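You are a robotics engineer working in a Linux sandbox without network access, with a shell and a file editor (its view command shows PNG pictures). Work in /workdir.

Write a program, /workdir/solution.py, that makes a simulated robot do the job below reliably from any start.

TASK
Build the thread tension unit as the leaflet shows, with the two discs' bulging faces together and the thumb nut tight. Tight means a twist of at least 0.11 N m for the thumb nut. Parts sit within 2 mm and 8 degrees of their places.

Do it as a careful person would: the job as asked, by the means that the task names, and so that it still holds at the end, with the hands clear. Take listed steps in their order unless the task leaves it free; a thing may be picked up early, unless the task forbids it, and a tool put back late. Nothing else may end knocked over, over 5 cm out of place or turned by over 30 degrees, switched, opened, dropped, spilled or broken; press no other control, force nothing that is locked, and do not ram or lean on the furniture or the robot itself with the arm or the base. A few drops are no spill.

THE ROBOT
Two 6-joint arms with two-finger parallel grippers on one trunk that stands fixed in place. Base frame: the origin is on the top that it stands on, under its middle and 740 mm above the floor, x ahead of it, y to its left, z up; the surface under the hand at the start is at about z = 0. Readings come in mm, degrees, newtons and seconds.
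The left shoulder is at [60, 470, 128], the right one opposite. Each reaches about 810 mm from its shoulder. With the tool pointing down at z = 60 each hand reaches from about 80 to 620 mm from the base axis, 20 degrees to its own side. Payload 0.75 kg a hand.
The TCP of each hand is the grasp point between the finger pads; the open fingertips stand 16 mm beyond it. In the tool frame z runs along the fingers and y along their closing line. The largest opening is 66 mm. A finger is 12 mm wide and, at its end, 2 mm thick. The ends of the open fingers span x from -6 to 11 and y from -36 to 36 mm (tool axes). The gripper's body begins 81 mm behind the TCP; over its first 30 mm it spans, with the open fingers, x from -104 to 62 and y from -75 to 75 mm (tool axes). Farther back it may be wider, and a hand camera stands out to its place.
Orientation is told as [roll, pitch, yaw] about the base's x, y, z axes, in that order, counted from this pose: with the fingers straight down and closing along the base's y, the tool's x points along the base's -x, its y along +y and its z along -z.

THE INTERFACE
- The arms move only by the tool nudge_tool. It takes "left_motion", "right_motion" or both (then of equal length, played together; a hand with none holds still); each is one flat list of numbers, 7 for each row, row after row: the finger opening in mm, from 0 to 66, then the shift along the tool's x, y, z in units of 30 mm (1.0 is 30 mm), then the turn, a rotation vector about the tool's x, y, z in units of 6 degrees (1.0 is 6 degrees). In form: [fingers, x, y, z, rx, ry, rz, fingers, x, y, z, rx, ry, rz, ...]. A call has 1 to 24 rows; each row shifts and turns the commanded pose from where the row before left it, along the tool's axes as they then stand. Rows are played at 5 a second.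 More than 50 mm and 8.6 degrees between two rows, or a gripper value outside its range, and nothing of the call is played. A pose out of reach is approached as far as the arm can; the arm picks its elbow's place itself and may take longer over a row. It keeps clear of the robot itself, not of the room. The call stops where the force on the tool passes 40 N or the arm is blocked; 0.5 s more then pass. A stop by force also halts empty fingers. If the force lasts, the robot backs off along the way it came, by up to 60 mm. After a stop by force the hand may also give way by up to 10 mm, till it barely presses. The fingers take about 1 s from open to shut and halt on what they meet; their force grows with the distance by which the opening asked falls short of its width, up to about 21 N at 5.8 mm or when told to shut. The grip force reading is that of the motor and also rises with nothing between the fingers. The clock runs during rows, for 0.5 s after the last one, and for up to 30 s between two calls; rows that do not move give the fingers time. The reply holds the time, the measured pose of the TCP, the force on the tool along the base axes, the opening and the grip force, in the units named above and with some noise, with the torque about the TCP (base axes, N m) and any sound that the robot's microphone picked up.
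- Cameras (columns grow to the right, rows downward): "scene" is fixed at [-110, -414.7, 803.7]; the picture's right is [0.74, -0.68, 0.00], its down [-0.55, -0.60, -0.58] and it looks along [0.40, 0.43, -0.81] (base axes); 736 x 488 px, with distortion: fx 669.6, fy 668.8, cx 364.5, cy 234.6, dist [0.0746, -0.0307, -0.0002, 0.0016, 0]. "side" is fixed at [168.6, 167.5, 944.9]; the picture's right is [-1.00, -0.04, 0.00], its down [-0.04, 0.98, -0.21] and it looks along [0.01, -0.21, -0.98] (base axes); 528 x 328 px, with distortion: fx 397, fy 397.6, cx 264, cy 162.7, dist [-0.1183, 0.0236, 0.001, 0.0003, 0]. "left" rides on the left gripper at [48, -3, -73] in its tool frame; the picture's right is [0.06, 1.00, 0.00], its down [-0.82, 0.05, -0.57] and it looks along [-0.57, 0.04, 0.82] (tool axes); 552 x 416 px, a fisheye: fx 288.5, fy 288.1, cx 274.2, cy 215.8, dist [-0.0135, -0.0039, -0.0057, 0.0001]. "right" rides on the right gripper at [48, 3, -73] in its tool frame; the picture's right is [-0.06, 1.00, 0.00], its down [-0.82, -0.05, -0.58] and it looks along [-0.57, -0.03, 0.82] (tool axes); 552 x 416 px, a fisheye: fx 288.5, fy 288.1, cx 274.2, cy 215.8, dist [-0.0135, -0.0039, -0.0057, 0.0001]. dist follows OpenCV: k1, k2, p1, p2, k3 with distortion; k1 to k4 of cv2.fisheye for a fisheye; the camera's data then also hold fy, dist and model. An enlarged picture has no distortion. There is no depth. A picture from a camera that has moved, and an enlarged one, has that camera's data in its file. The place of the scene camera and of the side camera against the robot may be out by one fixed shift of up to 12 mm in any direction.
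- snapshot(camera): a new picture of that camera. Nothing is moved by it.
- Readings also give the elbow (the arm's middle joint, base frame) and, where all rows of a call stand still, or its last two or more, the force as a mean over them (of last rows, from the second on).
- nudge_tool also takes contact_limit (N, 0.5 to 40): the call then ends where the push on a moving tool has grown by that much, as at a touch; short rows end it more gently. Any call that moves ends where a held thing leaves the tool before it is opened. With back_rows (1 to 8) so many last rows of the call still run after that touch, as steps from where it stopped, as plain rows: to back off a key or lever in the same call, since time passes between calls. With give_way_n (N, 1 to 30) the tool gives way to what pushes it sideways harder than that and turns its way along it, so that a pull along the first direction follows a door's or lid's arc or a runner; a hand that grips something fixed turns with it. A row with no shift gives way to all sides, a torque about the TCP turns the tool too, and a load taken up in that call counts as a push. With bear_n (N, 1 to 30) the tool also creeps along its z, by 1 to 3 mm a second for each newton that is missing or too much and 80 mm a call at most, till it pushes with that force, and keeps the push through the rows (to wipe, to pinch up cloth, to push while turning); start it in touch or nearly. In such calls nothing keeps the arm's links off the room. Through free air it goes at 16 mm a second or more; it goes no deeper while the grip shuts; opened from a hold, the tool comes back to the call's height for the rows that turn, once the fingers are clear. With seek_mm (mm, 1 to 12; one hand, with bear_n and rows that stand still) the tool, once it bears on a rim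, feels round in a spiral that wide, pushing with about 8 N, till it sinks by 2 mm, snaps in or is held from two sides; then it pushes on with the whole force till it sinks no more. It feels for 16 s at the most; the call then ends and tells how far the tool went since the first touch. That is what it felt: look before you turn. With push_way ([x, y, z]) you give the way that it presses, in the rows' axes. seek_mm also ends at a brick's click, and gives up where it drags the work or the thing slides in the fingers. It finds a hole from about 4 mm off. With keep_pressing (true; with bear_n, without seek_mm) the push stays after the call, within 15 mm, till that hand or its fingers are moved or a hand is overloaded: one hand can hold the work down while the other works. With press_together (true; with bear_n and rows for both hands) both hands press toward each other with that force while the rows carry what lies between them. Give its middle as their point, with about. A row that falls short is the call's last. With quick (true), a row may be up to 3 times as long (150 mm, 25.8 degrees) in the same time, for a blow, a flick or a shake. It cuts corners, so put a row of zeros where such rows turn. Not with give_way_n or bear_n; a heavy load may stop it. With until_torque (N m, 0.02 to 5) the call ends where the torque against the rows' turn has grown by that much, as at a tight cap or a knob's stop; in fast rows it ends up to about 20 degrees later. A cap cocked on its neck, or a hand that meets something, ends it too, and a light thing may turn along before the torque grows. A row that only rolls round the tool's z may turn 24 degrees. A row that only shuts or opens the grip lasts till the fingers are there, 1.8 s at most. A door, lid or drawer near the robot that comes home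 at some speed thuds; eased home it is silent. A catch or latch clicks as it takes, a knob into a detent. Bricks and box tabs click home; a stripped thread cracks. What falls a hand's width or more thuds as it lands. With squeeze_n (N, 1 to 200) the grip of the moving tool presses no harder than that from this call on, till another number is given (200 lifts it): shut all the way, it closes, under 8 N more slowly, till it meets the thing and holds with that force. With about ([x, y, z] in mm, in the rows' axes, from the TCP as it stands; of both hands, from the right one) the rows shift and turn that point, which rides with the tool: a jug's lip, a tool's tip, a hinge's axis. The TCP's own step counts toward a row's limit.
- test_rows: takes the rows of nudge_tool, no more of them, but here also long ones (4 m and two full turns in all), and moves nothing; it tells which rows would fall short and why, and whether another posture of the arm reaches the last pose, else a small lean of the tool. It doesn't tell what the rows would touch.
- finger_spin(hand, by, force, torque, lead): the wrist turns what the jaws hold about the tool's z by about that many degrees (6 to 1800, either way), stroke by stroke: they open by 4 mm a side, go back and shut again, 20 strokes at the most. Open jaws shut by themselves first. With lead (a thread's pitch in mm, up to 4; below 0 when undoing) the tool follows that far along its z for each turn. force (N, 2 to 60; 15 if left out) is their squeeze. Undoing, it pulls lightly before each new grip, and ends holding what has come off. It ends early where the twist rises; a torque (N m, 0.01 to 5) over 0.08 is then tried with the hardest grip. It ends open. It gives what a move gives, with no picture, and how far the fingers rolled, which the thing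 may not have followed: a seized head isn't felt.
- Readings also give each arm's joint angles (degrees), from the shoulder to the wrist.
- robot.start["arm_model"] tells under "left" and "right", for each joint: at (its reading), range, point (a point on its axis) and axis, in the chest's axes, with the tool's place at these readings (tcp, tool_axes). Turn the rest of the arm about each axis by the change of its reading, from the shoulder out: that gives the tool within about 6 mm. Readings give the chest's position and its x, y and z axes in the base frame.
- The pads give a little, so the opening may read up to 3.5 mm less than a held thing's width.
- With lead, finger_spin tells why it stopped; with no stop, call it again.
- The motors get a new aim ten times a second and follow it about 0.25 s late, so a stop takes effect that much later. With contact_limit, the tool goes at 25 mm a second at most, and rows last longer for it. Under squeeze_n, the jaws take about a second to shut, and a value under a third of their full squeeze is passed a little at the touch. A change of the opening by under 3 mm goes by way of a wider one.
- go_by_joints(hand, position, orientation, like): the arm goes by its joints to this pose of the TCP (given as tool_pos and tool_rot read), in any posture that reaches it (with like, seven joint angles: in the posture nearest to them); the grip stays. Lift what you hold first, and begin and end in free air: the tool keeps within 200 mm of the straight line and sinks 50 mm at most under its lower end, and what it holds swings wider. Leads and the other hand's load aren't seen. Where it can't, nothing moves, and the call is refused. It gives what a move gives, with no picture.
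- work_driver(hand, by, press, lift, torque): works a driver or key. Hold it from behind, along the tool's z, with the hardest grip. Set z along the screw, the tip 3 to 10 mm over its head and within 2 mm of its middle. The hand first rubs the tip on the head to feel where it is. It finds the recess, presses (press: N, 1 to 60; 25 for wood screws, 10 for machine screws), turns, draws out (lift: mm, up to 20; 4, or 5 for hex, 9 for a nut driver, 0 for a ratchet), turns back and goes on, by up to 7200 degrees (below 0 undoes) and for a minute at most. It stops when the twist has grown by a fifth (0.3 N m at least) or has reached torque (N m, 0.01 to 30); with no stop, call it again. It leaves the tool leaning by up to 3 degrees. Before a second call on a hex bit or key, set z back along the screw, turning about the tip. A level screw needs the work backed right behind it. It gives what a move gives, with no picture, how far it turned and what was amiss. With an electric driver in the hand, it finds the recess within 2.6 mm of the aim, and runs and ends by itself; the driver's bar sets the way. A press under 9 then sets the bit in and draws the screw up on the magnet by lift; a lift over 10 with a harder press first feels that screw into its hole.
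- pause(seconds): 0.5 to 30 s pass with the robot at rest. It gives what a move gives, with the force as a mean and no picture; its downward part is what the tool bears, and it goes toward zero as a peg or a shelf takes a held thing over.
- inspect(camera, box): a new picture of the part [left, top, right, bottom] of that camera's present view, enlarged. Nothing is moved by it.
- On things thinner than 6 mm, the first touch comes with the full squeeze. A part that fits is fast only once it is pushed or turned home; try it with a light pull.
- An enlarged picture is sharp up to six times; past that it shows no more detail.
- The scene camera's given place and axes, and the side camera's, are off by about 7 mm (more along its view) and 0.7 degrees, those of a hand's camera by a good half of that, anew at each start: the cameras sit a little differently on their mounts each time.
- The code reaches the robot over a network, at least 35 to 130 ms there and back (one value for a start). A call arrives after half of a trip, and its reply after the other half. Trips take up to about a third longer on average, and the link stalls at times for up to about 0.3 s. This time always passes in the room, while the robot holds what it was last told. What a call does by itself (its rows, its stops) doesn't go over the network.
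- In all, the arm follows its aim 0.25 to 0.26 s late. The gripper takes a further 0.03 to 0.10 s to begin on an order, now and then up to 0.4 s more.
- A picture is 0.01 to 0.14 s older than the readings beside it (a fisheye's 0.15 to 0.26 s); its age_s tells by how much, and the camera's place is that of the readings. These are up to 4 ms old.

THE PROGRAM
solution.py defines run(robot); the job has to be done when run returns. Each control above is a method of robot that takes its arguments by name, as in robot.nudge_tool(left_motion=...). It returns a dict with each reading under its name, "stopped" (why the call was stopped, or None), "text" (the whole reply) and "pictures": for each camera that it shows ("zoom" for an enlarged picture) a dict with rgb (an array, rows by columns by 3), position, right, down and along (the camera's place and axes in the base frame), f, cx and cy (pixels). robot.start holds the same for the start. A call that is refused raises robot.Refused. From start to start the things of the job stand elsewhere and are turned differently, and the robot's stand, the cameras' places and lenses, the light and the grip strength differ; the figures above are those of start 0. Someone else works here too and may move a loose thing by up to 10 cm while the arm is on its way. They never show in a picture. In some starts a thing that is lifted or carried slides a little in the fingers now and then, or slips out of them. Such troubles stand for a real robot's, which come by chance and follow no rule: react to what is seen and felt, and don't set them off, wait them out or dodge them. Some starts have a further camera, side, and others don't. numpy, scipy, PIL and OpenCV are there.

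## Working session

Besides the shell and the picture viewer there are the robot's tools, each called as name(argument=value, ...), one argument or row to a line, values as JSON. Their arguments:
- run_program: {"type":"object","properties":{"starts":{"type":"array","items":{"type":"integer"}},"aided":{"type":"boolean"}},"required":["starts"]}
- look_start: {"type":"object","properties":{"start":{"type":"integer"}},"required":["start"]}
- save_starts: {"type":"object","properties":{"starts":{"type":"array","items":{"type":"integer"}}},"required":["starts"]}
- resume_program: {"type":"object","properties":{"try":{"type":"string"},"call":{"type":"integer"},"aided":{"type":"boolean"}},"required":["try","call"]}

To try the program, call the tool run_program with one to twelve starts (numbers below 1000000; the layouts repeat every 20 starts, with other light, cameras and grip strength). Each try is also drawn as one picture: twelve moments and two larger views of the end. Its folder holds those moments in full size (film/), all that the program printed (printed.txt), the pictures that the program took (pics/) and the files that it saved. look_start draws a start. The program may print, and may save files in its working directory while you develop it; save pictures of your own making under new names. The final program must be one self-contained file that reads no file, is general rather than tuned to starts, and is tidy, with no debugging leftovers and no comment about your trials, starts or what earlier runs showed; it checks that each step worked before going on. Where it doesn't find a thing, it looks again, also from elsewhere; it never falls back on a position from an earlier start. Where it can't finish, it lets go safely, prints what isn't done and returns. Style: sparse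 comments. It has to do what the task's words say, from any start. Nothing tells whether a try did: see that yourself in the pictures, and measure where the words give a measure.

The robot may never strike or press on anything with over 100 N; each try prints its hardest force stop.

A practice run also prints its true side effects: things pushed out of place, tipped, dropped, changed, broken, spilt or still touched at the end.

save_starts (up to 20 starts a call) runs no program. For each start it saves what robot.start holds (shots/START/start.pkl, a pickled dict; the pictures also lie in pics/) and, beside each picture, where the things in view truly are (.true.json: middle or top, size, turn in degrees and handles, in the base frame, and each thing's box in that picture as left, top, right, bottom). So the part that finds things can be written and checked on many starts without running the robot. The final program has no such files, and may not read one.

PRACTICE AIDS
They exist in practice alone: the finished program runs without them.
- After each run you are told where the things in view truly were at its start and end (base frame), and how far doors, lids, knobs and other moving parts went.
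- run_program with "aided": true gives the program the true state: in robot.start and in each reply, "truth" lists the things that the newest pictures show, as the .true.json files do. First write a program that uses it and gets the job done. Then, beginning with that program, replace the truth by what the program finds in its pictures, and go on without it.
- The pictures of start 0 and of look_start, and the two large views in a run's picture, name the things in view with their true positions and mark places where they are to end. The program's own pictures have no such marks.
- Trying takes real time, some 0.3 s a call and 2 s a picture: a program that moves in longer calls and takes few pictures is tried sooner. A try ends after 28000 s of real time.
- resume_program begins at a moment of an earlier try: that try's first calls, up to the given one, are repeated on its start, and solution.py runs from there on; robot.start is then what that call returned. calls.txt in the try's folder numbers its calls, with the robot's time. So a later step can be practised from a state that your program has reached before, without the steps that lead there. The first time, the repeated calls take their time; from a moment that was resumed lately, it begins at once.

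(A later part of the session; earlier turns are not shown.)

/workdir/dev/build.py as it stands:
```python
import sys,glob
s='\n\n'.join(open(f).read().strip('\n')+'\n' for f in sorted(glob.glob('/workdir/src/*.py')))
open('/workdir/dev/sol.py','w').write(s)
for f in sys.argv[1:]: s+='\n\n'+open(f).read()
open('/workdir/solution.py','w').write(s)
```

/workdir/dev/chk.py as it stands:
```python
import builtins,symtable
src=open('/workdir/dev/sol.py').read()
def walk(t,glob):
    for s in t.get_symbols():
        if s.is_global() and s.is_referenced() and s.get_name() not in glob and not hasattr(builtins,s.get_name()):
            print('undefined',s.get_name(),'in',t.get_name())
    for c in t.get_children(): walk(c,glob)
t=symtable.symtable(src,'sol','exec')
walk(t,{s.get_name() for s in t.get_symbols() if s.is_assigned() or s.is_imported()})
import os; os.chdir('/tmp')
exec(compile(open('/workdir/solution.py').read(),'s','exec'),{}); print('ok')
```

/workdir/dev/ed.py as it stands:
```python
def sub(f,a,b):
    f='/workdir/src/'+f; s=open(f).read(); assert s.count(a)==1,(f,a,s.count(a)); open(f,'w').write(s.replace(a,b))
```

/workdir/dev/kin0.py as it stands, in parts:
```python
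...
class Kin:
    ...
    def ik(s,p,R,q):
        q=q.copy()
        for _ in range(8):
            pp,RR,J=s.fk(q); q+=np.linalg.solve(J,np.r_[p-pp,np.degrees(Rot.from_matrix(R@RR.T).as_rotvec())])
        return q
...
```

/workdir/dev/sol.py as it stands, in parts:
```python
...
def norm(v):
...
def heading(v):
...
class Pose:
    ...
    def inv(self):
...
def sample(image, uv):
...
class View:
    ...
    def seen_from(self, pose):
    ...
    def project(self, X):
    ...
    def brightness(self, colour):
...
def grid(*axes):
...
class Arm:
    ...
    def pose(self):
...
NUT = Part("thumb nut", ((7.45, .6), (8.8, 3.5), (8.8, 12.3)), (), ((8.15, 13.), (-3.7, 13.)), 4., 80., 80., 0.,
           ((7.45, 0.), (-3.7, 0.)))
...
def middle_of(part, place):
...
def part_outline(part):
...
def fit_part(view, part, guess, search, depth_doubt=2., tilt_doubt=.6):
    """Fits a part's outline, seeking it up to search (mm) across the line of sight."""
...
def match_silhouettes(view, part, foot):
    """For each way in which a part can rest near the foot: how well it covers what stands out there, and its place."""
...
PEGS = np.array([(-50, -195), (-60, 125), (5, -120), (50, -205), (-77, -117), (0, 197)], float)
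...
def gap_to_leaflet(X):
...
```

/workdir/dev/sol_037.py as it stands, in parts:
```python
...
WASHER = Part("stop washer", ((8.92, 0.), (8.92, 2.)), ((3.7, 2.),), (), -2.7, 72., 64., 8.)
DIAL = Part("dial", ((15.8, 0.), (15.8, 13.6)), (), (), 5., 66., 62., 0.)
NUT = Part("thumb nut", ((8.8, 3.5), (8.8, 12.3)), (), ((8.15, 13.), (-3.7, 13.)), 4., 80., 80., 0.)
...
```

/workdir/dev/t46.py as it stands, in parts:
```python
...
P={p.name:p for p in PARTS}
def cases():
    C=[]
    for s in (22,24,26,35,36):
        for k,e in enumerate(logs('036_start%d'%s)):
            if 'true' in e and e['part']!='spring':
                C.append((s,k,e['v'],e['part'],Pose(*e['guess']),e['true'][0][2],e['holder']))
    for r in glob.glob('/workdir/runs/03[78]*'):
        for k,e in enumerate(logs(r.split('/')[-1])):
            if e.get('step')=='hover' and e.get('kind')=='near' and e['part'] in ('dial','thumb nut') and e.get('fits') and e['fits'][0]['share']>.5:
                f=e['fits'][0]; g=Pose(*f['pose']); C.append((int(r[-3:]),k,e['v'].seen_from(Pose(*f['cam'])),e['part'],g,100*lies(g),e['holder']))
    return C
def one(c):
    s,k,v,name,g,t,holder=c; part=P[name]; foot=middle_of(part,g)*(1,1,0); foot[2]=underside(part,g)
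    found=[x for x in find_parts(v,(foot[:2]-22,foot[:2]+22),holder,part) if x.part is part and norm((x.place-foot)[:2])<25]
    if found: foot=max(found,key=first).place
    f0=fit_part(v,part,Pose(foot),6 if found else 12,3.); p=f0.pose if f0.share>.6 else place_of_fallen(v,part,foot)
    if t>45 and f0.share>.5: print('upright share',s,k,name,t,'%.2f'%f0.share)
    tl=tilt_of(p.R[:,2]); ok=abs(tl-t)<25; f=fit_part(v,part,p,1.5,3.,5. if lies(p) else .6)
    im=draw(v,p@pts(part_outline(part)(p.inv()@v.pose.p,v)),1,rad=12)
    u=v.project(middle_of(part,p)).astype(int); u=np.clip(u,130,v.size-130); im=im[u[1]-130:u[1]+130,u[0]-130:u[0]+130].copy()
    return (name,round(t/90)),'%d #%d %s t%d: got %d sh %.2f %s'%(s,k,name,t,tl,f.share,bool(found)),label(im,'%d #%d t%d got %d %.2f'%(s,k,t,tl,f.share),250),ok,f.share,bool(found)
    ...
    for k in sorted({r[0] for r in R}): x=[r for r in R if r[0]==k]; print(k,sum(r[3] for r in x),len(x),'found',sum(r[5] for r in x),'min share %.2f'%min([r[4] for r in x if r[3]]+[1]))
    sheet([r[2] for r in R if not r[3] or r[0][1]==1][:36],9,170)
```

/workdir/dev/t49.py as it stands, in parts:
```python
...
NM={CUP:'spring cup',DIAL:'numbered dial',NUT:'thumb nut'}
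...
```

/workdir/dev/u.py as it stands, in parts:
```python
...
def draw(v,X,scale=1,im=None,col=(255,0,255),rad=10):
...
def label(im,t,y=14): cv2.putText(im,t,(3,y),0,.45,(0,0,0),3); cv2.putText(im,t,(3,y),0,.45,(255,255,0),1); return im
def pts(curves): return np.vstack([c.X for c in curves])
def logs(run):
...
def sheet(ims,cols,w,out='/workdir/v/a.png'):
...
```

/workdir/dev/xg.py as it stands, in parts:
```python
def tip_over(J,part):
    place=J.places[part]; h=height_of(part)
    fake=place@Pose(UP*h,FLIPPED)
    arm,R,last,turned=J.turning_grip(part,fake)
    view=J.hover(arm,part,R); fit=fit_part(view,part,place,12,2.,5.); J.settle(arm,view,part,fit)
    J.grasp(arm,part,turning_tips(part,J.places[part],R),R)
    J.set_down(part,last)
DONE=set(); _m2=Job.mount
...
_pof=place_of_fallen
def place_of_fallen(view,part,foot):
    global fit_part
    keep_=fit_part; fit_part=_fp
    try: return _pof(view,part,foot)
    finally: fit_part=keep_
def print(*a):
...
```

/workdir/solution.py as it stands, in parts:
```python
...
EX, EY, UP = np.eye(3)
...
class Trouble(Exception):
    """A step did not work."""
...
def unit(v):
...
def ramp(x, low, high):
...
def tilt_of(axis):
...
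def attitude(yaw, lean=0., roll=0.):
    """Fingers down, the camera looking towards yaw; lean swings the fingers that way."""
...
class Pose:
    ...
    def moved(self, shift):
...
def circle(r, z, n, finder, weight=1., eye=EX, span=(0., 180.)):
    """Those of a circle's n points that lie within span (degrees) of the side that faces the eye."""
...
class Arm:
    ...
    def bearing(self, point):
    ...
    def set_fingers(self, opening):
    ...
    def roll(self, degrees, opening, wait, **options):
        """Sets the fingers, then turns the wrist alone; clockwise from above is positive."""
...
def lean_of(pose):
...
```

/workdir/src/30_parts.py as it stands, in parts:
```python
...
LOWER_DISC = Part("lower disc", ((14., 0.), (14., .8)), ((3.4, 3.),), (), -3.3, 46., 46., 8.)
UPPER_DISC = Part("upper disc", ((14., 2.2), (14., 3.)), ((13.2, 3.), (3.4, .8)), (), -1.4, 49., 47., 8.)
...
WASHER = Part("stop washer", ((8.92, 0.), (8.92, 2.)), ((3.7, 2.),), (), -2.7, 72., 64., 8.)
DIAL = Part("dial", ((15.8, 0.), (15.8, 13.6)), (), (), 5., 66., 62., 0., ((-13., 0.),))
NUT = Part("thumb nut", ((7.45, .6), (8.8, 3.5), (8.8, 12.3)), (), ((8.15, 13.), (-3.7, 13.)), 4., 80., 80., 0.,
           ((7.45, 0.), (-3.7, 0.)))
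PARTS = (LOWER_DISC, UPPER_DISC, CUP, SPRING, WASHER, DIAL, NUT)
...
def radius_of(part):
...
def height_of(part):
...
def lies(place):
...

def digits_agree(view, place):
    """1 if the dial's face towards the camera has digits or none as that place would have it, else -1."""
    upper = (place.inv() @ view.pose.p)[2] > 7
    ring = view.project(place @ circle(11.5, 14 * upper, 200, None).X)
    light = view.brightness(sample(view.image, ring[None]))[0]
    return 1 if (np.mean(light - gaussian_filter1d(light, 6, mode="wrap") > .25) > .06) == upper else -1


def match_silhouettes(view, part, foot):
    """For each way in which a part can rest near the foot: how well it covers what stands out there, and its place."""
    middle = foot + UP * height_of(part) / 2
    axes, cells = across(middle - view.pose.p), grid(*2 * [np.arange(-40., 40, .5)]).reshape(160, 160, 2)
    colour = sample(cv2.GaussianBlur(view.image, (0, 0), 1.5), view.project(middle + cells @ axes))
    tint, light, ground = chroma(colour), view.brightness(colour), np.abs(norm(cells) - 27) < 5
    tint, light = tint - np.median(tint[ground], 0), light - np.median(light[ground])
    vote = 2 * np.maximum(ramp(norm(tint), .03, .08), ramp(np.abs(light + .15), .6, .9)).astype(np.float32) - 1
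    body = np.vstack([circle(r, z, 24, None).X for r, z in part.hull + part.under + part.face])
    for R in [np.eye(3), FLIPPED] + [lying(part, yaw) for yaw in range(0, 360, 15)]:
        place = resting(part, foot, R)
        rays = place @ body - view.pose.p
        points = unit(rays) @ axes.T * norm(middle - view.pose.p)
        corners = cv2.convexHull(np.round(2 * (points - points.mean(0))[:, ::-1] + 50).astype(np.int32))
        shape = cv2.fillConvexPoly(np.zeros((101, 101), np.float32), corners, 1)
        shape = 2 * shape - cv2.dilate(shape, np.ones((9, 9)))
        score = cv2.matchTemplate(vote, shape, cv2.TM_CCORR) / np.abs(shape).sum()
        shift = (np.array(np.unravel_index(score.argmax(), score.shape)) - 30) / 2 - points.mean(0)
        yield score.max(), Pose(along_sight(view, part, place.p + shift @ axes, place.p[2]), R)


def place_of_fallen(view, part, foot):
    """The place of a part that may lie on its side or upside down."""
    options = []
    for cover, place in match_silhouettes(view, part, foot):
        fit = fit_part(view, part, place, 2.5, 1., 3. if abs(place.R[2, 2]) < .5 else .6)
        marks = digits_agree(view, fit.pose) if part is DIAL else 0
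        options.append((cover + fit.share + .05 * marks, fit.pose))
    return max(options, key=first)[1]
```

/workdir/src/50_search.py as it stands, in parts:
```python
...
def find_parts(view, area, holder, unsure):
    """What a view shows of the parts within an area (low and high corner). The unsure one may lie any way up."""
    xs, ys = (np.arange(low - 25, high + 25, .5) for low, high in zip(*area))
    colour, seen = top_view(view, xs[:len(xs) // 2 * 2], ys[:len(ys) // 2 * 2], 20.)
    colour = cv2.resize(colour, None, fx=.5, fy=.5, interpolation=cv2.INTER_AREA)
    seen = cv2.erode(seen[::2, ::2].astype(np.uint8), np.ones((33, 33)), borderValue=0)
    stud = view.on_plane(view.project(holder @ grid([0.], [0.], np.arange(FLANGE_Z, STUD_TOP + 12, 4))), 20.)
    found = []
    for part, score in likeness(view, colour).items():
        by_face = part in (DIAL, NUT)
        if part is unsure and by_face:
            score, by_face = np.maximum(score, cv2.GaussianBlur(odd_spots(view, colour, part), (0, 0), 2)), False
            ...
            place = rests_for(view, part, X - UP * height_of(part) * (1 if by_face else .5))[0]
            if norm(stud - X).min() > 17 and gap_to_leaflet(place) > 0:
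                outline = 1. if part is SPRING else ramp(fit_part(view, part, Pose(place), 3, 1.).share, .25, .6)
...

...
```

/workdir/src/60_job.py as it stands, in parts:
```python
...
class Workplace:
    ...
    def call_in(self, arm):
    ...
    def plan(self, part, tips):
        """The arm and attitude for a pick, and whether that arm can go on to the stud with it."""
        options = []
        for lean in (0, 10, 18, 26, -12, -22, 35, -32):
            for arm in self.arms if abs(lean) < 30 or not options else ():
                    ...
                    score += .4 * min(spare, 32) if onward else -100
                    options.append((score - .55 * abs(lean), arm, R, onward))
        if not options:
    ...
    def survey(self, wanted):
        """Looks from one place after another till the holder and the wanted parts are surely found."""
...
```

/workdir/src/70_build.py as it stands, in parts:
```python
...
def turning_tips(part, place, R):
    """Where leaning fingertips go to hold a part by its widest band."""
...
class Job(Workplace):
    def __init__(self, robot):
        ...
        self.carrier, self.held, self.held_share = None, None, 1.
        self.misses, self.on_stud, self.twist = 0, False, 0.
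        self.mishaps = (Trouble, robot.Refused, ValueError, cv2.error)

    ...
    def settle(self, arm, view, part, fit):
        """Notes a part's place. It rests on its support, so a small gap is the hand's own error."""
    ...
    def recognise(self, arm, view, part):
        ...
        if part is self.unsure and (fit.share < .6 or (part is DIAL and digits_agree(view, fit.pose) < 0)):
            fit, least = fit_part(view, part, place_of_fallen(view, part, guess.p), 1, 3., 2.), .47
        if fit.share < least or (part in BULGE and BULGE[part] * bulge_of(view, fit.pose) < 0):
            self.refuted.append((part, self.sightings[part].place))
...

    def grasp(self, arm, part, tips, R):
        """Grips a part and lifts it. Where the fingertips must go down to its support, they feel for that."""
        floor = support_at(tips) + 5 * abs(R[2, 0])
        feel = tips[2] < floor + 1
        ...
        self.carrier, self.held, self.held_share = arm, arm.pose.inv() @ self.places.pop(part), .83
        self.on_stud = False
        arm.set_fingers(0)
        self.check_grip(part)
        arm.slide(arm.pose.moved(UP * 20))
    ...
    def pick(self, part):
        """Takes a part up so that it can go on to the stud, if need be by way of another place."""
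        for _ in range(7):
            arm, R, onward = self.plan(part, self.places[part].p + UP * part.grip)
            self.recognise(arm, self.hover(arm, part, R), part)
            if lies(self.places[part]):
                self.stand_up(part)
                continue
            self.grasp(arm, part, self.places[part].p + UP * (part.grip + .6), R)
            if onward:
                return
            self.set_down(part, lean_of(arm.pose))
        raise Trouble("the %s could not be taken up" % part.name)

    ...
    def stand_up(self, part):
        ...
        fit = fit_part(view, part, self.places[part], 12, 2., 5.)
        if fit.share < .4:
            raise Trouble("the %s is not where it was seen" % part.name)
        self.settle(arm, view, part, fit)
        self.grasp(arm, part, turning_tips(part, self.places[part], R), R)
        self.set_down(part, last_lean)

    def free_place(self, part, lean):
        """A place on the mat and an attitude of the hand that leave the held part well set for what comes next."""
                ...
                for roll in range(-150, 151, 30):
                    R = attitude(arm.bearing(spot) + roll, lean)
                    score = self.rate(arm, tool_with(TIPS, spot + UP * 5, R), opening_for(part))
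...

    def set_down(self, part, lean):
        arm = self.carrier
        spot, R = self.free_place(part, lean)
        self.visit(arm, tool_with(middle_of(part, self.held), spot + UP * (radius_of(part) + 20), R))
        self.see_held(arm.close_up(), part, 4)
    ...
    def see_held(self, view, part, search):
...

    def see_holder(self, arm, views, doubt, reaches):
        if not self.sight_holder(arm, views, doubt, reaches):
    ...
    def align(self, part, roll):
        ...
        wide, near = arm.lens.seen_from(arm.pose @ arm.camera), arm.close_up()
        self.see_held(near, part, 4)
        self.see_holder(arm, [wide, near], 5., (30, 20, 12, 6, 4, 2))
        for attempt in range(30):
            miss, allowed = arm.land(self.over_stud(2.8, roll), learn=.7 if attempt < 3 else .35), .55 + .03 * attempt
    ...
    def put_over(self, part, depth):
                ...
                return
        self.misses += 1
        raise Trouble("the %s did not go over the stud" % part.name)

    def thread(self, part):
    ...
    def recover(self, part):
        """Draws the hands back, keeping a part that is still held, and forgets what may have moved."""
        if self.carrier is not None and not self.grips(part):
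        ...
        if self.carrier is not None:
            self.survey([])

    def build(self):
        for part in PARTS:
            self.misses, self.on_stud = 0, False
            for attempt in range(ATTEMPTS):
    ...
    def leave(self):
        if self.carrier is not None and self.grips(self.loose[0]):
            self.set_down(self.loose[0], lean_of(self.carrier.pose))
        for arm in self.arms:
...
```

```bash
cd /workdir/dev && python3 - <<'E'
from ed import sub
sub('60_job.py','for lean in (0, 10, 18, 26, -12, -22, 35, -32):','for lean in (0, 10, 18, 22, 26, -12, -22, 35, -32):')
sub('60_job.py','options.append((score - .55 * abs(lean), arm, R, onward))','options.append((score - .55 * abs(lean) - 1.2 * max(lean - 18, 0), arm, R, onward))')
sub('70_build.py','''            arm, R, onward = self.plan(part, self.places[part].p + UP * part.grip)
            self.recognise''','''            arm, R, onward = self.plan(part, self.places[part].p + UP * part.grip)
            if not arm.calibrated:
                self.call_in(arm)
                continue
            self.recognise''')
sub('70_build.py','for _ in range(7):\n            arm, R, onward','for _ in range(8):\n            arm, R, onward')
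sub('70_build.py','''            self.grasp(arm, part, self.places[part].p + UP * (part.grip + .6), R)
            if onward:
                return
            self.set_down(part, lean_of(arm.pose))
''','''            self.grasp(arm, part, self.places[part].p + UP * (part.grip + .6), R, lean_of(Pose(R=R)))
            if onward:
                self.retries = 2
                return
            self.set_down(part)
''')
sub('70_build.py','''        self.grasp(arm, part, turning_tips(part, self.places[part], R), R)
        self.set_down(part, last_lean)
''','''        self.grasp(arm, part, turning_tips(part, self.places[part], R), R, last_lean)
        self.set_down(part)
''')
sub('70_build.py','''    def grasp(self, arm, part, tips, R):
        """Grips a part and lifts it. Where the fingertips must go down to its support, they feel for that."""
''','''    def grasp(self, arm, part, tips, R, last_lean):
        """Grips a part and lifts it. Where the fingertips must go down to its support, they feel for that.

        last_lean is the hand's lean for setting it down again.
        """
''')
sub('70_build.py','''        self.on_stud = False
        arm.set_fingers(0)
''','''        self.first_held, self.last_lean, self.retries, self.on_stud = self.held, last_lean, 0, False
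        arm.set_fingers(0)
''')
sub('70_build.py','''        self.misses, self.on_stud, self.twist = 0, False, 0.
''','''        self.first_held, self.last_lean, self.retries = None, 0., 0
        self.misses, self.on_stud, self.twist = 0, False, 0.
''')
sub('70_build.py','def free_place(self, part, lean):','def free_place(self, part):')
sub('70_build.py','R = attitude(arm.bearing(spot) + roll, lean)','R = attitude(arm.bearing(spot) + roll, self.last_lean)')
sub('70_build.py','''    def set_down(self, part, lean):
        arm = self.carrier
        spot, R = self.free_place(part, lean)
''','''    def set_down(self, part):
        arm, self.held = self.carrier, Pose(self.held.p, self.first_held.R)
        spot, R = self.free_place(part)
''')
sub('70_build.py','''        self.see_held(near, part, 4)
        self.see_holder(arm, [wide''','''        self.see_held(near, part, 4)
        self.check_level(part)
        self.see_holder(arm, [wide''')
sub('70_build.py','''    def see_holder(self, arm, views''','''    def check_level(self, part):
        if tilt_of(self.first_held.R.T @ self.held.R[:, 2]) > 12:
            self.retries = 0
            raise Trouble("the %s has tilted in the fingers" % part.name)

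    def see_holder(self, arm, views''')
sub('70_build.py','''        self.misses += 1
''','''        self.misses += 1
        self.check_level(part)
''')
sub('70_build.py','''        """Draws the hands back, keeping a part that is still held, and forgets what may have moved."""''','''        """Draws the hands back and forgets what may have moved. A part in a poor grip is set down to be taken anew."""''')
sub('70_build.py','''            self.survey([])
''','''            self.survey([])
            self.retries -= 1
            if self.retries < 0:
                self.set_down(part)
''')
sub('70_build.py','self.set_down(self.loose[0], lean_of(self.carrier.pose))','self.set_down(self.loose[0])')
s=open('xg.py').read().replace("J.places[part],R),R)\n    J.set_down(part,last)","J.places[part],R),R,last)\n    J.set_down(part)"); open('xg.py','w').write(s)
E
cd ..; python3 dev/build.py; python3 dev/chk.py; awk 'length>120' solution.py
for s in 21 28 32; do echo "### $s"; sed -n '/tipping thumb nut/,$p' runs/041_start$s/trace.txt | grep -E "fit#|settled|PRINT|found" | sed 's/{.*thumb nut/ nut/' | cut -c1-150 | head -16; done
```

```text
ok
### 21
    fit#253 recognise 0.66 at [ 147.85 -201.31   10.97] d [ 0.21  0.54 -0.03] tilt 0.1
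   settled tilt 0 yaw 0 true [([469.0, -133.0, 18.0], 126.0, 0)]
    fit#255  0.79 at [ 147.45 -201.72   11.79] d [-0.41 -0.4   0.79] tilt 1.1
   settled tilt 0 yaw 0 true [([469.0, -133.0, 18.0], 126.0, 0)]
    fit#257 set_down 0.76 at [ 118.38 -234.07   39.26] d [ 1.04 -0.99  0.02] tilt 76.8
PRINT Once more, as T1 [90].
   found [ 0.5  -0.56]  nut': ([125.0, -237.0, 11.0], 0.95), 'dial': ([-80.0, 40.0, 11.0], 1.0), 'spring cup': ([-78.0, 82.0, 11.0], 1.0), 'spring': (
    fit#274 recognise 0.30 at [ 118.63 -235.19    3.75] d [ 0.3   2.45 -7.25] tilt 0.1
    fit#274 recognise 0.43 at [ 125.72 -234.81   10.4 ] d [-0.67  2.27 -6.73] tilt 90.1
PRINT Once more, as the thumb nut is not where it was seen.
   found [ 0.52 -0.52]  nut': ([-60.0, 123.0, 11.0], 0.71), 'dial': ([-80.0, 40.0, 11.0], 1.0), 'spring cup': ([-78.0, 82.0, 11.0], 1.0), 'spring': ([
    fit#290 recognise 0.24 at [-57.96 126.83   1.83] d [ 1.82  0.   -9.17] tilt 0.1
    fit#290 recognise 0.27 at [-51.38 125.62  11.11] d [ 1.39 -2.98 -7.07] tilt 93.0
PRINT Once more, as the thumb nut is not where it was seen.
   found [ 0.62 -0.44]  nut': ([50.0, -205.0, 11.0], 0.71), 'dial': ([-80.0, 40.0, 11.0], 1.0), 'spring cup': ([-78.0, 82.0, 11.0], 1.0), 'spring': ([
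    fit#306 recognise 0.27 at [  50.82 -205.4     9.12] d [ 1.11 -0.42 -1.88] tilt 0.0
### 28
    fit#122 recognise 0.64 at [-124.45  131.51   11.96] d [-0.74  1.47  0.96] tilt 0.1
   settled tilt 0 yaw 0 true [([146.0, 150.0, 18.0], -128.0, 0)]
    fit#124  0.77 at [-124.97  131.16   12.35] d [-0.59 -0.15  1.35] tilt 0.5
   settled tilt 0 yaw 0 true [([146.0, 150.0, 18.0], -128.0, 0)]
    fit#126 set_down 0.76 at [-77.45  39.26  36.92] d [-1.29  1.21 -1.47] tilt 84.9
PRINT Once more, as T1 [90].
   found [ 0.48 -0.51]  nut': ([-79.0, 47.0, 11.0], 0.74), 'stop washer': ([51.0, -205.0, 19.0], 0.93), 'spring': ([131.0, -2.0, 11.0], 0.9)}
    fit#143 recognise 0.35 at [-77.32  44.93   2.02] d [ 0.89 -0.37 -8.98] tilt 0.1
    fit#143 recognise 0.42 at [-79.55  40.15  13.13] d [ 2.17 -1.37 -6.97] tilt 85.6
PRINT Once more, as the thumb nut is not where it was seen.
   found [ 0.5  -0.49]  nut': ([-60.0, 123.0, 11.0], 0.7), 'stop washer': ([51.0, -205.0, 19.0], 0.93), 'spring': ([131.0, -2.0, 11.0], 0.9)}
    fit#159 recognise 0.32 at [-57.48 126.66   1.44] d [ 3.06  0.45 -9.56] tilt 0.0
    fit#159 recognise 0.42 at [-62.19 124.77  17.05] d [ 1.92 -1.66 -3.53] tilt 89.6
PRINT Once more, as the thumb nut is not where it was seen.
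   found [ 0.49 -0.5 ]  nut': ([49.0, -206.0, 11.0], 0.67), 'stop washer': ([51.0, -205.0, 19.0], 0.93), 'spring': ([131.0, -2.0, 11.0], 0.9)}
    fit#175 recognise 0.36 at [  48.03 -202.12    2.43] d [-0.99  2.32 -8.57] tilt 0.0
### 32
    fit#153 recognise 0.68 at [  71.82 -250.99   11.43] d [-0.88  0.01  0.43] tilt 0.1
   settled tilt 0 yaw 0 true [([292.0, -181.0, 18.0], 25.0, 0)]
    fit#155  0.70 at [  70.03 -250.88   12.14] d [-1.83  0.01  1.14] tilt 1.6
   settled tilt 0 yaw 0 true [([292.0, -181.0, 18.0], 25.0, 0)]
    fit#157 set_down 0.74 at [  79.68 -237.36   35.61] d [ 0.58 -1.78 -0.81] tilt 84.8
    fit#160  0.54 at [  76.99 -236.71   19.28] d [-2.22  0.92 -0.44] tilt 84.4
   settled tilt 84 yaw -98 true [([297.0, -173.0, 20.0], 172.0, 90)]
    fit#162 set_down 0.58 at [  74.66 -233.83   46.43] d [-1.25  1.56  0.85] tilt 169.4
    fit#162 set_down 0.62 at [  74.19 -239.52   46.9 ] d [-0.13 -0.43 -0.17] tilt 172.2
PRINT Once more, as T2 [180].
   found [ 0.55 -0.55]  nut': ([77.0, -235.0, 11.0], 0.75), 'dial': ([-2.0, -238.0, 11.0], 1.0), 'spring cup': ([-4.0, -225.0, 11.0], 0.95), 'stop was
    fit#181 recognise 0.53 at [  71.81 -236.01   10.25] d [-1.69 -0.19 -0.75] tilt 0.1
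    fit#181 recognise 0.49 at [  72.03 -236.64   26.5 ] d [ 0.14 -0.4   0.91] tilt 178.6
   settled tilt 179 yaw -81 true [([293.0, -167.0, 18.0], 139.0, 180)]
    fit#183 stand_up 0.37 at [  70.03 -236.34   27.28] d [-1.81 -0.39  3.21] tilt 179.4
PRINT Once more, as the thumb nut is not where it was seen.
```

```bash
cd /workdir && cat > dev/t54.py <<'E'
from u import *
ims=[]
for run,k in (('041_start21',274),('041_start28',143),('041_start32',181),('041_start32',183),('041_start32',160)):
    e=logs(run)[k]; v=e['v']; f=e['fits'][-1]; v=v.seen_from(Pose(*f['cam']))
    p=Pose(*f['pose']); foot=middle_of(NUT,p)*(1,1,0)+UP*11
    M=list(match_silhouettes(v,NUT,foot)); F=[fit_part(v,NUT,m[1],2.5,1.,3. if i>1 else .6) for i,m in enumerate(M)]
    print(run,k,' '.join('%d:%.2f/%.2f'%((i-2)*15,m[0],f.share) for i,(m,f) in enumerate(zip(M,F)) if f.share>.4 or i<2))
    im=draw(v,p@pts(part_outline(NUT)(p.inv()@v.pose.p,v)),2,rad=14)
    u=(2*v.project(middle_of(NUT,p))).astype(int); ims.append(label(im[max(u[1]-150,0):u[1]+150,max(u[0]-150,0):u[0]+150].copy(),'%s #%d'%(run[-2:],k)))
sheet(ims,5,300)
E
cd dev; python3 t54.py
```

```text
041_start21 274 -30:0.73/0.41 -15:0.74/0.28 150:0.73/0.43 165:0.70/0.40 180:0.69/0.49 195:0.69/0.49 300:0.71/0.45 330:0.74/0.44
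041_start28 143 -30:0.75/0.41 -15:0.76/0.37 15:0.71/0.43 30:0.70/0.40 45:0.70/0.67 60:0.71/0.58 120:0.71/0.40 135:0.75/0.70 150:0.75/0.41 225:0.69/0.63 240:0.69/0.56 315:0.73/0.59
041_start32 181 -30:0.81/0.53 -15:0.82/0.53 0:0.74/0.49 15:0.72/0.47 75:0.81/0.43 120:0.80/0.40 150:0.82/0.44 180:0.73/0.53 195:0.72/0.51 225:0.81/0.40 240:0.84/0.40 255:0.81/0.47 285:0.79/0.47
041_start32 183 -30:0.87/0.51 -15:0.87/0.47 90:0.80/0.41 120:0.78/0.43 165:0.69/0.42 180:0.70/0.49 330:0.73/0.43
041_start32 160 -30:0.79/0.36 -15:0.80/0.40 0:0.75/0.53 15:0.71/0.51 75:0.74/0.56 90:0.76/0.43 165:0.72/0.56 180:0.74/0.47 195:0.71/0.42 240:0.70/0.43 255:0.75/0.40 270:0.78/0.45 345:0.74/0.53
```

View /workdir/v/a.png

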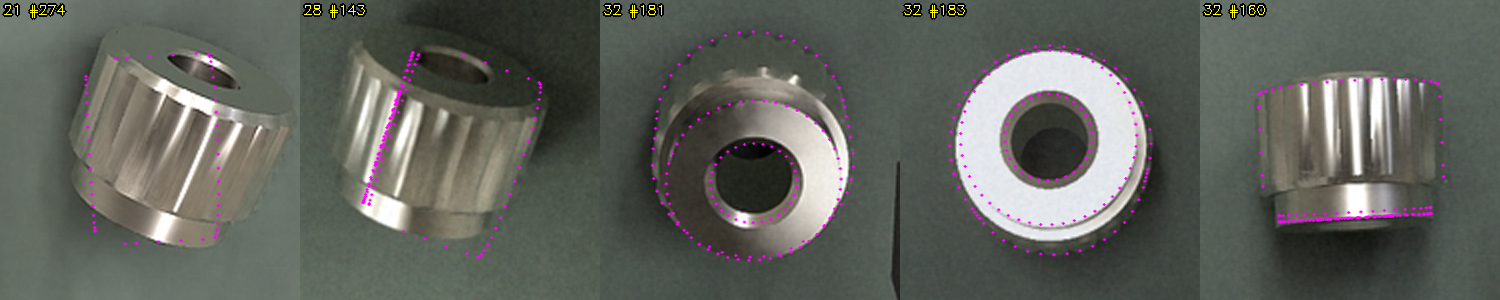

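```bash
cd /workdir/dev && python3 - <<'E'
from ed import sub
sub('30_parts.py','((7.45, 0.), (-3.7, 0.)))','((7.45, 0.), (-4.15, 0.)))')
sub('30_parts.py','''def match_silhouettes(''','''def streaks_agree(view, part, place):
    """How well (0 to 1) the streaks on a lying part's side run along its axis."""
    eye, r = place.inv() @ view.pose.p, radius_of(part)
    angles, heights = np.radians(heading(eye) + np.linspace(-30, 30, 30)), height_of(part) / 2 + np.linspace(-2, 3, 15)
    a, z = grid(angles, heights).T
    X = place @ np.c_[r * np.cos(a), r * np.sin(a), z]
    light = view.brightness(sample(cv2.GaussianBlur(view.image, (0, 0), 1), view.project(X).reshape(30, 15, 2)))
    round_about, along = (np.mean(np.abs(np.diff(light, axis=k))) for k in (0, 1))
    return round_about / (round_about + along + 1e-6)


def match_silhouettes(''')
sub('30_parts.py','''        fit = fit_part(view, part, place, 2.5, 1., 3. if abs(place.R[2, 2]) < .5 else .6)
        marks = digits_agree(view, fit.pose) if part is DIAL else 0
        options.append((cover + fit.share + .05 * marks, fit.pose))
''','''        on_side = abs(place.R[2, 2]) < .5
        fit = fit_part(view, part, place, 2.5, 1.5, 3. if on_side else .6)
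        streaks = streaks_agree(view, part, fit.pose) if on_side else .65
        digits = digits_agree(view, fit.pose) if part is DIAL else 0
        options.append((cover + fit.share + .7 * streaks + .05 * digits, fit.pose))
''')
sub('50_search.py','''            if norm(stud - X).min() > 17 and gap_to_leaflet(place) > 0:''','''            at_peg = part is unsure and not part.peg and norm(PEGS - place[:2]).min() < 12
            if norm(stud - X).min() > 17 and gap_to_leaflet(place) > 0 and not at_peg:''')
t=open('t46.py').read()
t=t.replace("    return C\n","""    NM={'spring cup':'spring cup','dial':'numbered dial','thumb nut':'thumb nut'}
    for s in (21,23,25,28,32):
        for k,e in enumerate(logs('041_start%d'%s)):
            if e.get('step')=='hover' and e.get('kind')=='near' and e['part'] in NM and e.get('fits'):
                f=e['fits'][0]; T=[t for t in e['truth'] if NM[e['part']] in t['name']]; g=Pose(*f['guess']); m=middle_of(P[e['part']],g)
                if T and norm((e['board'].inv()@np.array(T[0]['centre'])-m)[:2])<45 and T[0]['tilt']>45 and norm(PEGS-m[:2]).min()>15:
                    C.append((1000+s,k,e['v'].seen_from(Pose(*f['cam'])),e['part'],g,T[0]['tilt'],e['holder']))
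    return C
""")
t=t.replace("p=f0.pose if f0.share>.6 else","p=f0.pose if f0.share>.6 and (part is not DIAL or digits_agree(v,f0.pose)>0) else").replace("    if t>45 and f0.share>.5: print('upright share',s,k,name,t,'%.2f'%f0.share)\n","")
t=t.replace("if not r[3] or r[0][1]==1][:36],9,170)","if not r[3] or (r[0][1]==1 and r[0][0]=='thumb nut') or (r[0][1] and r[1][:2]=='10')][:45],9,170)")
open('t46.py','w').write(t)
E
cd .. && python3 dev/build.py && python3 dev/chk.py && cd dev && time python3 t46.py
```

```text
ok
26 #109 dial t180: got 0 sh 0.51 False
1025 #227 dial t180: got 0 sh 0.90 True
1025 #362 dial t180: got 0 sh 0.89 True
1025 #376 dial t180: got 0 sh 0.92 True
1025 #390 dial t180: got 0 sh 0.90 True
1032 #133 dial t180: got 0 sh 0.90 True
1032 #183 thumb nut t180: got 0 sh 0.57 True
1032 #208 thumb nut t180: got 0 sh 0.43 True
('dial', 0) 19 19 found 17 min share 0.62
('dial', 1) 23 23 found 21 min share 0.41
('dial', 2) 11 17 found 16 min share 0.72
('spring cup', 0) 2 2 found 2 min share 0.85
('spring cup', 1) 22 22 found 16 min share 0.21
('spring cup', 2) 12 12 found 7 min share 0.52
('thumb nut', 0) 24 24 found 23 min share 0.60
('thumb nut', 1) 21 21 found 18 min share 0.34
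('thumb nut', 2) 7 9 found 9 min share 0.70
real	0m59.533s
user	1m24.790s
sys	0m3.618s
```

View /workdir/v/a.png

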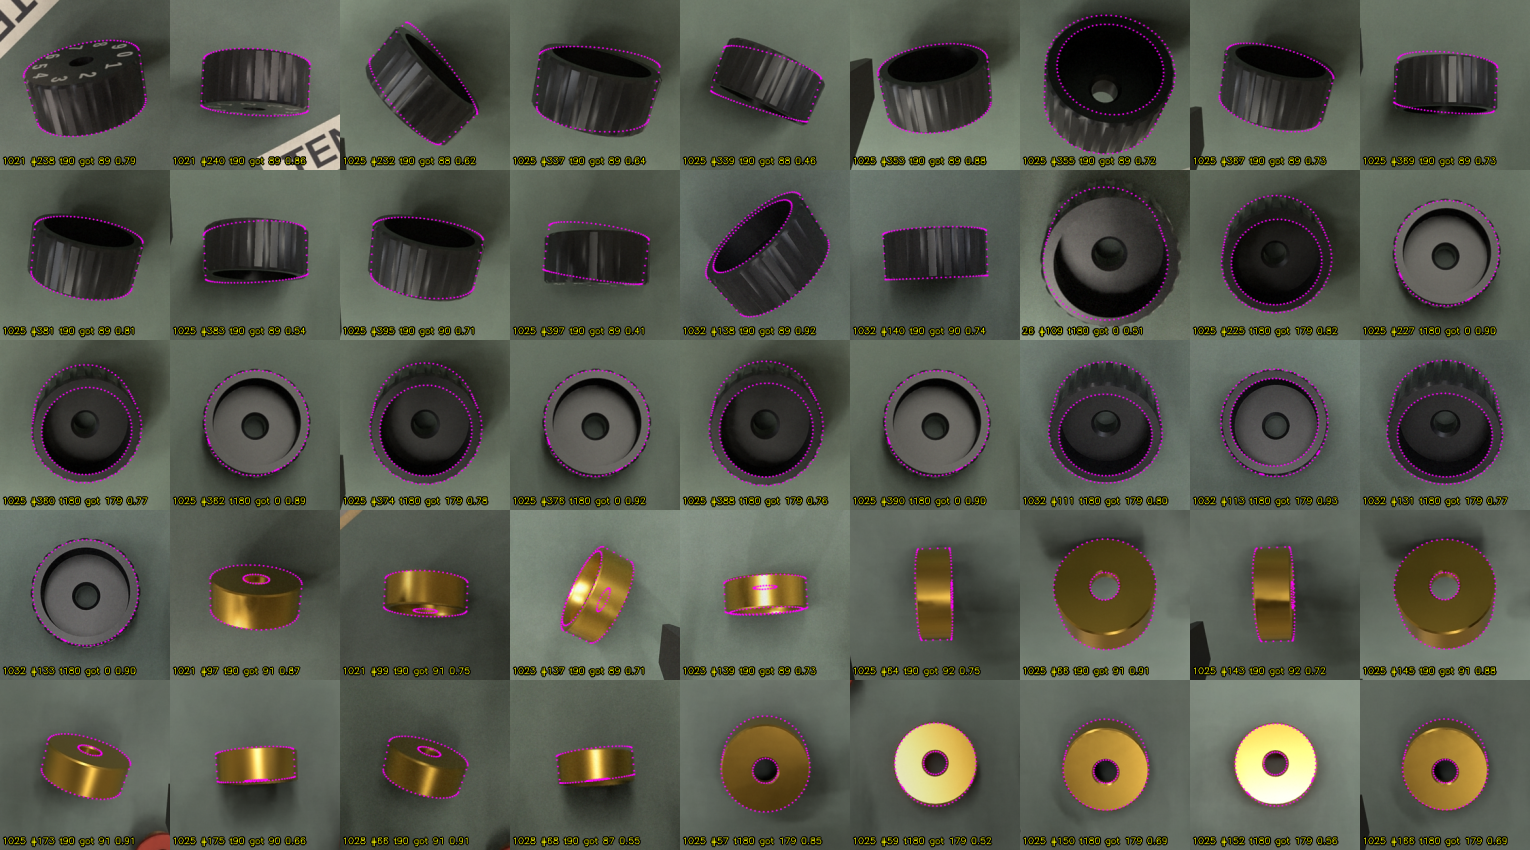

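```bash
cd /workdir/dev && python3 - <<'E'
from ed import sub
s=open('/workdir/src/30_parts.py').read()
a,b=s.index('def digits_agree'),s.index('def streaks_agree')
s=s[:a]+'''def digits_agree(view, place):
    """Up to 1 if the dial's face towards the camera has digits or none as that place would have it, else down to -1."""
    slope = unit(place.inv() @ view.pose.p - UP * 7)[2]
    ring = view.project(place @ circle(11.5, 14 * (slope > 0), 240, None).X)
    light = view.brightness(sample(cv2.GaussianBlur(view.image, (0, 0), .8), ring[None]))[0]
    bright = light > gaussian_filter1d(light, 6, mode="wrap") + .15
    marks = np.sum(bright & ~np.roll(bright, 1) & (light > -.6))
    return (1 if (marks > 7) == (slope > 0) else -1) * ramp(abs(slope), .1, .3)


'''+s[b:]
open('/workdir/src/30_parts.py','w').write(s)
sub('30_parts.py','''def place_of_fallen(view, part, foot):
    """The place of a part that may lie on its side or upside down."""''','''def place_of_fallen(view, part, foot, axis):
    """The place of a part that may lie on its side or upside down. axis is how it was laid, or zero."""''')
sub('30_parts.py','.7 * streaks + .05 * digits,','.7 * streaks + .15 * (digits + axis @ place.R[:, 2]),')
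sub('70_build.py','''            fit, least = fit_part(view, part, place_of_fallen(view, part, guess.p), 1, 3., 2.), .47
''','''            axis = self.places[part].R[:, 2] * lies(self.places[part])
            fit, least = fit_part(view, part, place_of_fallen(view, part, guess.p, axis), 1, 2., 2.), .42
''')
sub('70_build.py','''        if fit.share < .4:
            raise Trouble("the %s is not where it was seen" % part.name)
        self.settle(arm, view, part, fit)
        self.grasp''','''        if fit.share < .33:
            raise Trouble("the %s is not where it was seen" % part.name)
        self.settle(arm, view, part, fit)
        self.grasp''')
t=open('t46.py').read()
t=t.replace("place_of_fallen(v,part,foot)","place_of_fallen(v,part,foot,np.zeros(3))").replace("f=fit_part(v,part,p,1.5,3.,5. if lies(p) else .6)","f=fit_part(v,part,p,1,2.,2.); p=f.pose")
t=t.replace("or (r[0][1] and r[1][:2]=='10')][:45]","or r[0]==('dial',1)][:54]").replace("    u=v.project(middle_of","    im=draw(v,p@(UP*np.arange(height_of(part),height_of(part)+8,.5)[:,None]),im=im,col=(0,255,0),rad=24)\n    u=v.project(middle_of")
open('t46.py','w').write(t)
s=open('xg.py').read().replace("(view,part,foot)","(view,part,foot,axis)"); open('xg.py','w').write(s)
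E
cd .. && python3 dev/build.py && python3 dev/chk.py && awk 'length>120' solution.py; cd dev && python3 t46.py
```

```text
ok
1025 #390 dial t180: got 0 sh 0.92 True
1032 #183 thumb nut t180: got 0 sh 0.44 True
1032 #208 thumb nut t180: got 0 sh 0.43 True
('dial', 0) 19 19 found 17 min share 0.63
('dial', 1) 23 23 found 21 min share 0.39
('dial', 2) 16 17 found 16 min share 0.40
('spring cup', 0) 2 2 found 2 min share 0.85
('spring cup', 1) 22 22 found 16 min share 0.24
('spring cup', 2) 12 12 found 7 min share 0.53
('thumb nut', 0) 24 24 found 23 min share 0.61
('thumb nut', 1) 21 21 found 18 min share 0.27
('thumb nut', 2) 7 9 found 9 min share 0.70
```

View /workdir/v/a.png

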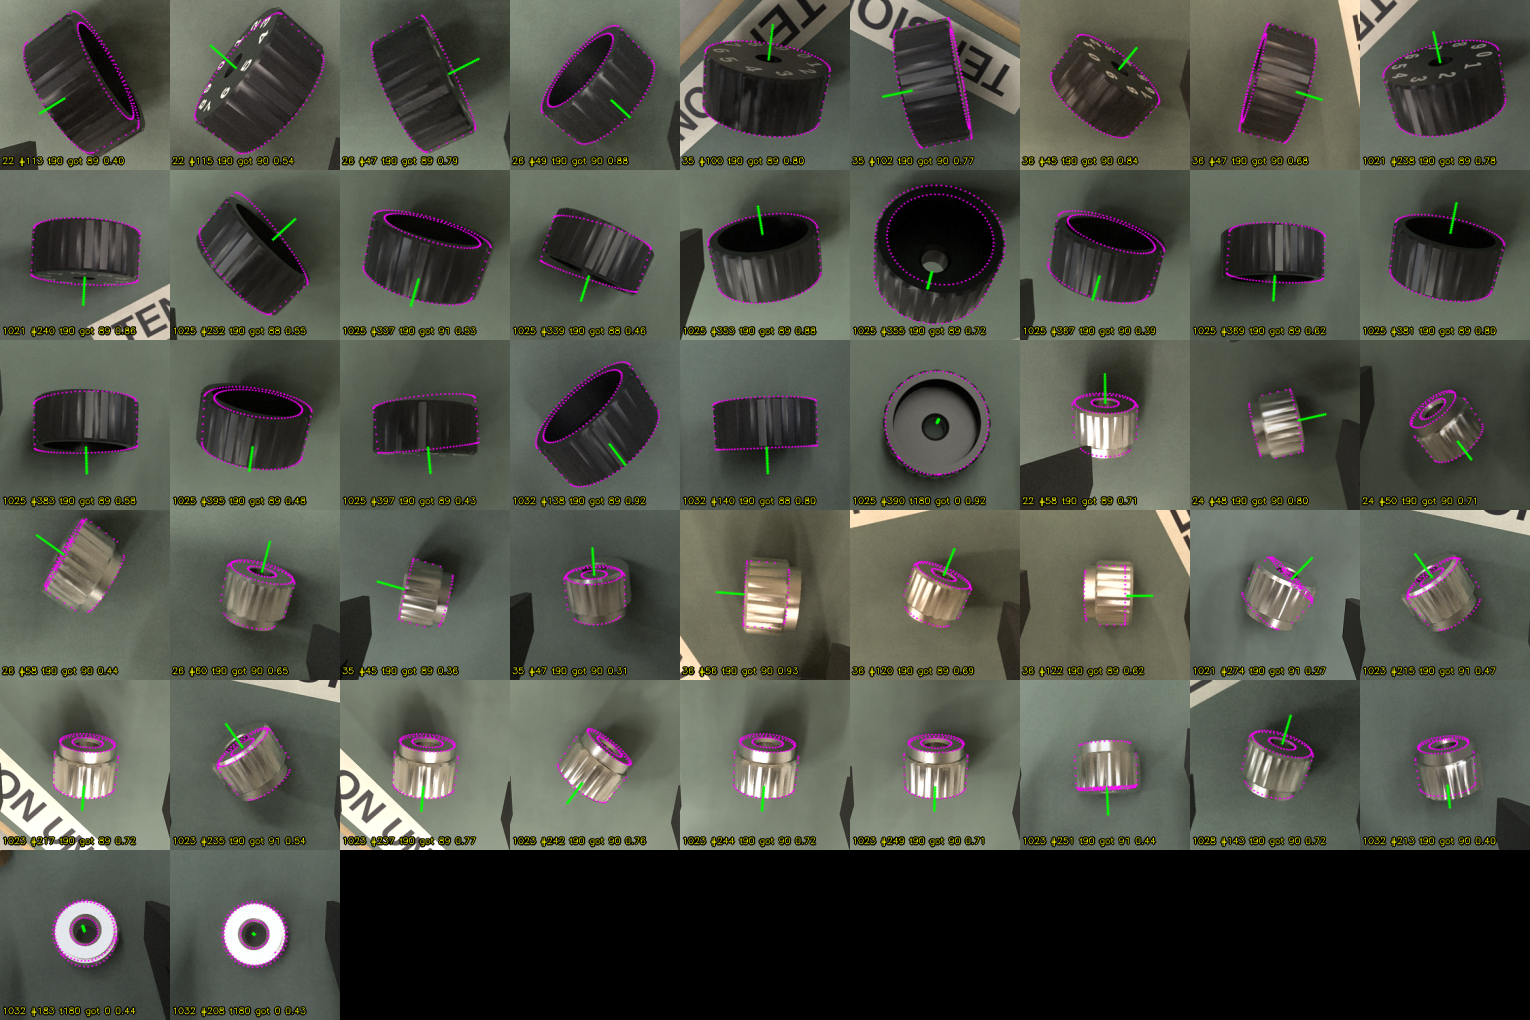

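```bash
cd /workdir/dev && python3 - <<'E'
from ed import sub
sub('30_parts.py','5., 66., 62., 0., ((-13., 0.),))','5., 66., 62., 0.)')
sub('30_parts.py','''def place_of_fallen(view, part, foot, axis):
    """The place of a part that may''','''def fit_fallen(view, part, foot, axis):
    """Fits a part that may''')
sub('30_parts.py','axis @ place.R[:, 2]), fit.pose))','axis @ place.R[:, 2]), fit))')
sub('70_build.py','''            axis = self.places[part].R[:, 2] * lies(self.places[part])
            fit, least = fit_part(view, part, place_of_fallen(view, part, guess.p, axis), 1, 2., 2.), .42
''','''            fit, least = fit_fallen(view, part, guess.p, self.places[part].R[:, 2] * lies(self.places[part])), .36
''')
t=open('t46.py').read()
t=t.replace("p=f0.pose if f0.share>.6","f=f0 if f0.share>.6").replace("place_of_fallen(v,part,foot,np.zeros(3))","fit_fallen(v,part,foot,np.zeros(3)); p=f.pose").replace("f=fit_part(v,part,p,1,2.,2.); p=f.pose","pass")
t=t.replace("if not r[3] or (r[0][1]==1 and r[0][0]=='thumb nut') or","if not r[3] or")
open('t46.py','w').write(t)
s=open('xg.py').read().replace("place_of_fallen","fit_fallen")
s+='''
_th=Job.thread
def thread2(J,part):
    if part in (LOWER_DISC,UPPER_DISC,WASHER) and part not in DONE:
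        DONE.add(part); J.retries=0; raise Trouble('R')
    return _th(J,part)
Job.thread=thread2
'''
open('xg.py','w').write(s)
E
cd .. && python3 dev/build.py && python3 dev/chk.py && awk 'length>120' solution.py; cd dev && python3 t46.py; cd ..; for s in 25 28 32; do grep -B7 "passed its limit" runs/041_start$s/trace.txt | head -8 | cut -c1-170; echo; done; grep -B6 "dial is not in the fingers" runs/041_start25/trace.txt | cut -c1-170
```

```text
ok
1032 #183 thumb nut t180: got 0 sh 0.56 True
1032 #208 thumb nut t180: got 0 sh 0.43 True
('dial', 0) 19 19 found 17 min share 0.62
('dial', 1) 23 23 found 21 min share 0.40
('dial', 2) 17 17 found 16 min share 0.47
('spring cup', 0) 2 2 found 2 min share 0.85
('spring cup', 1) 22 22 found 16 min share 0.23
('spring cup', 2) 12 12 found 7 min share 0.52
('thumb nut', 0) 24 24 found 23 min share 0.60
('thumb nut', 1) 21 21 found 18 min share 0.38
('thumb nut', 2) 7 9 found 9 min share 0.71
  > hover call 256 t 339
    land [ 2.62 -1.86  0.54]
    sight 0.55 n39 shift [-0.06 -1.22  2.67] [-2.49 -1.34  2.28] sd [0.48 1.14 1.74 0.47 0.42 0.2 ]
    fit#152 stand_up 0.70 at [ -76.82 -234.86   17.25] d [ 0.59 -0.08 -2.84] tilt 175.1
   settled tilt 175 yaw 14 true [([193.0, -216.0, 16.0], 53.0, 180)]
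  > grasp call 260 t 348
    land [-0.79 12.58 15.53]
    STOP nudge_tool stopped in row 9 (right hand): the force on the tool passed its limit at 40 N (the readings are from after the

   settled tilt 0 yaw 0 true [([220.0, 221.0, 18.0], -103.0, 0)]
  > hover call 215 t 348
    land [ 1.15 -0.52  0.86]
    sight 0.55 n51 shift [-10.25 -16.39   0.71] [-2.04 -0.17 -2.32] sd [0.73 1.43 1.49 0.41 0.32 0.2 ]
    fit#96  0.80 at [-48.48 200.48   9.67] d [ 1.22 -1.25 -1.33] tilt 3.0
   settled tilt 0 yaw 0 true [([220.0, 221.0, 18.0], -103.0, 0)]
  > grasp call 219 t 357
    STOP nudge_tool stopped in row 7 (left hand): the force on the tool passed its limit at 42 N (the readings are from after the 

  > stand_up call 234 t 355
  > hover call 234 t 355
    land [ 0.42 -0.56  0.23]
    sight 0.59 n30 shift [-18.25  12.86  -1.29] [3.02 1.12 2.12] sd [2.   0.75 1.92 0.49 0.48 0.18]
    fit#113 stand_up 0.94 at [  -0.45 -270.15   26.38] d [1.34 0.17 1.62] tilt 179.5
   settled tilt 180 yaw -2 true [([219.0, -201.0, 18.0], 120.0, 180)]
  > grasp call 238 t 364
    STOP nudge_tool stopped in row 9 (right hand): the force on the tool passed its limit at 40 N (the readings are from after the

    fit#211  0.35 at [ 76.92 238.54  36.6 ] d [0.29 7.84 9.94] tilt 89.7
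   settled tilt 90 yaw 112 true [([333.0, 284.0, 18.0], -153.0, 180)]
  > grasp call 400 t 589
    TEXT stops so far: 1, the hardest at 40 N
    land [-0.33 -0.24  0.61]
    TEXT stops so far: 1, the hardest at 40 N
PRINT Once more, as the dial is not in the fingers.
--
    land [-0.62 -2.65  0.88]
    TEXT stops so far: 1, the hardest at 40 N
    land [-0.2  -0.96  1.58]
    TEXT stops so far: 1, the hardest at 40 N
    land [0.42 0.63 0.18]
    TEXT stops so far: 1, the hardest at 40 N
PRINT Once more, as the dial is not in the fingers.
```

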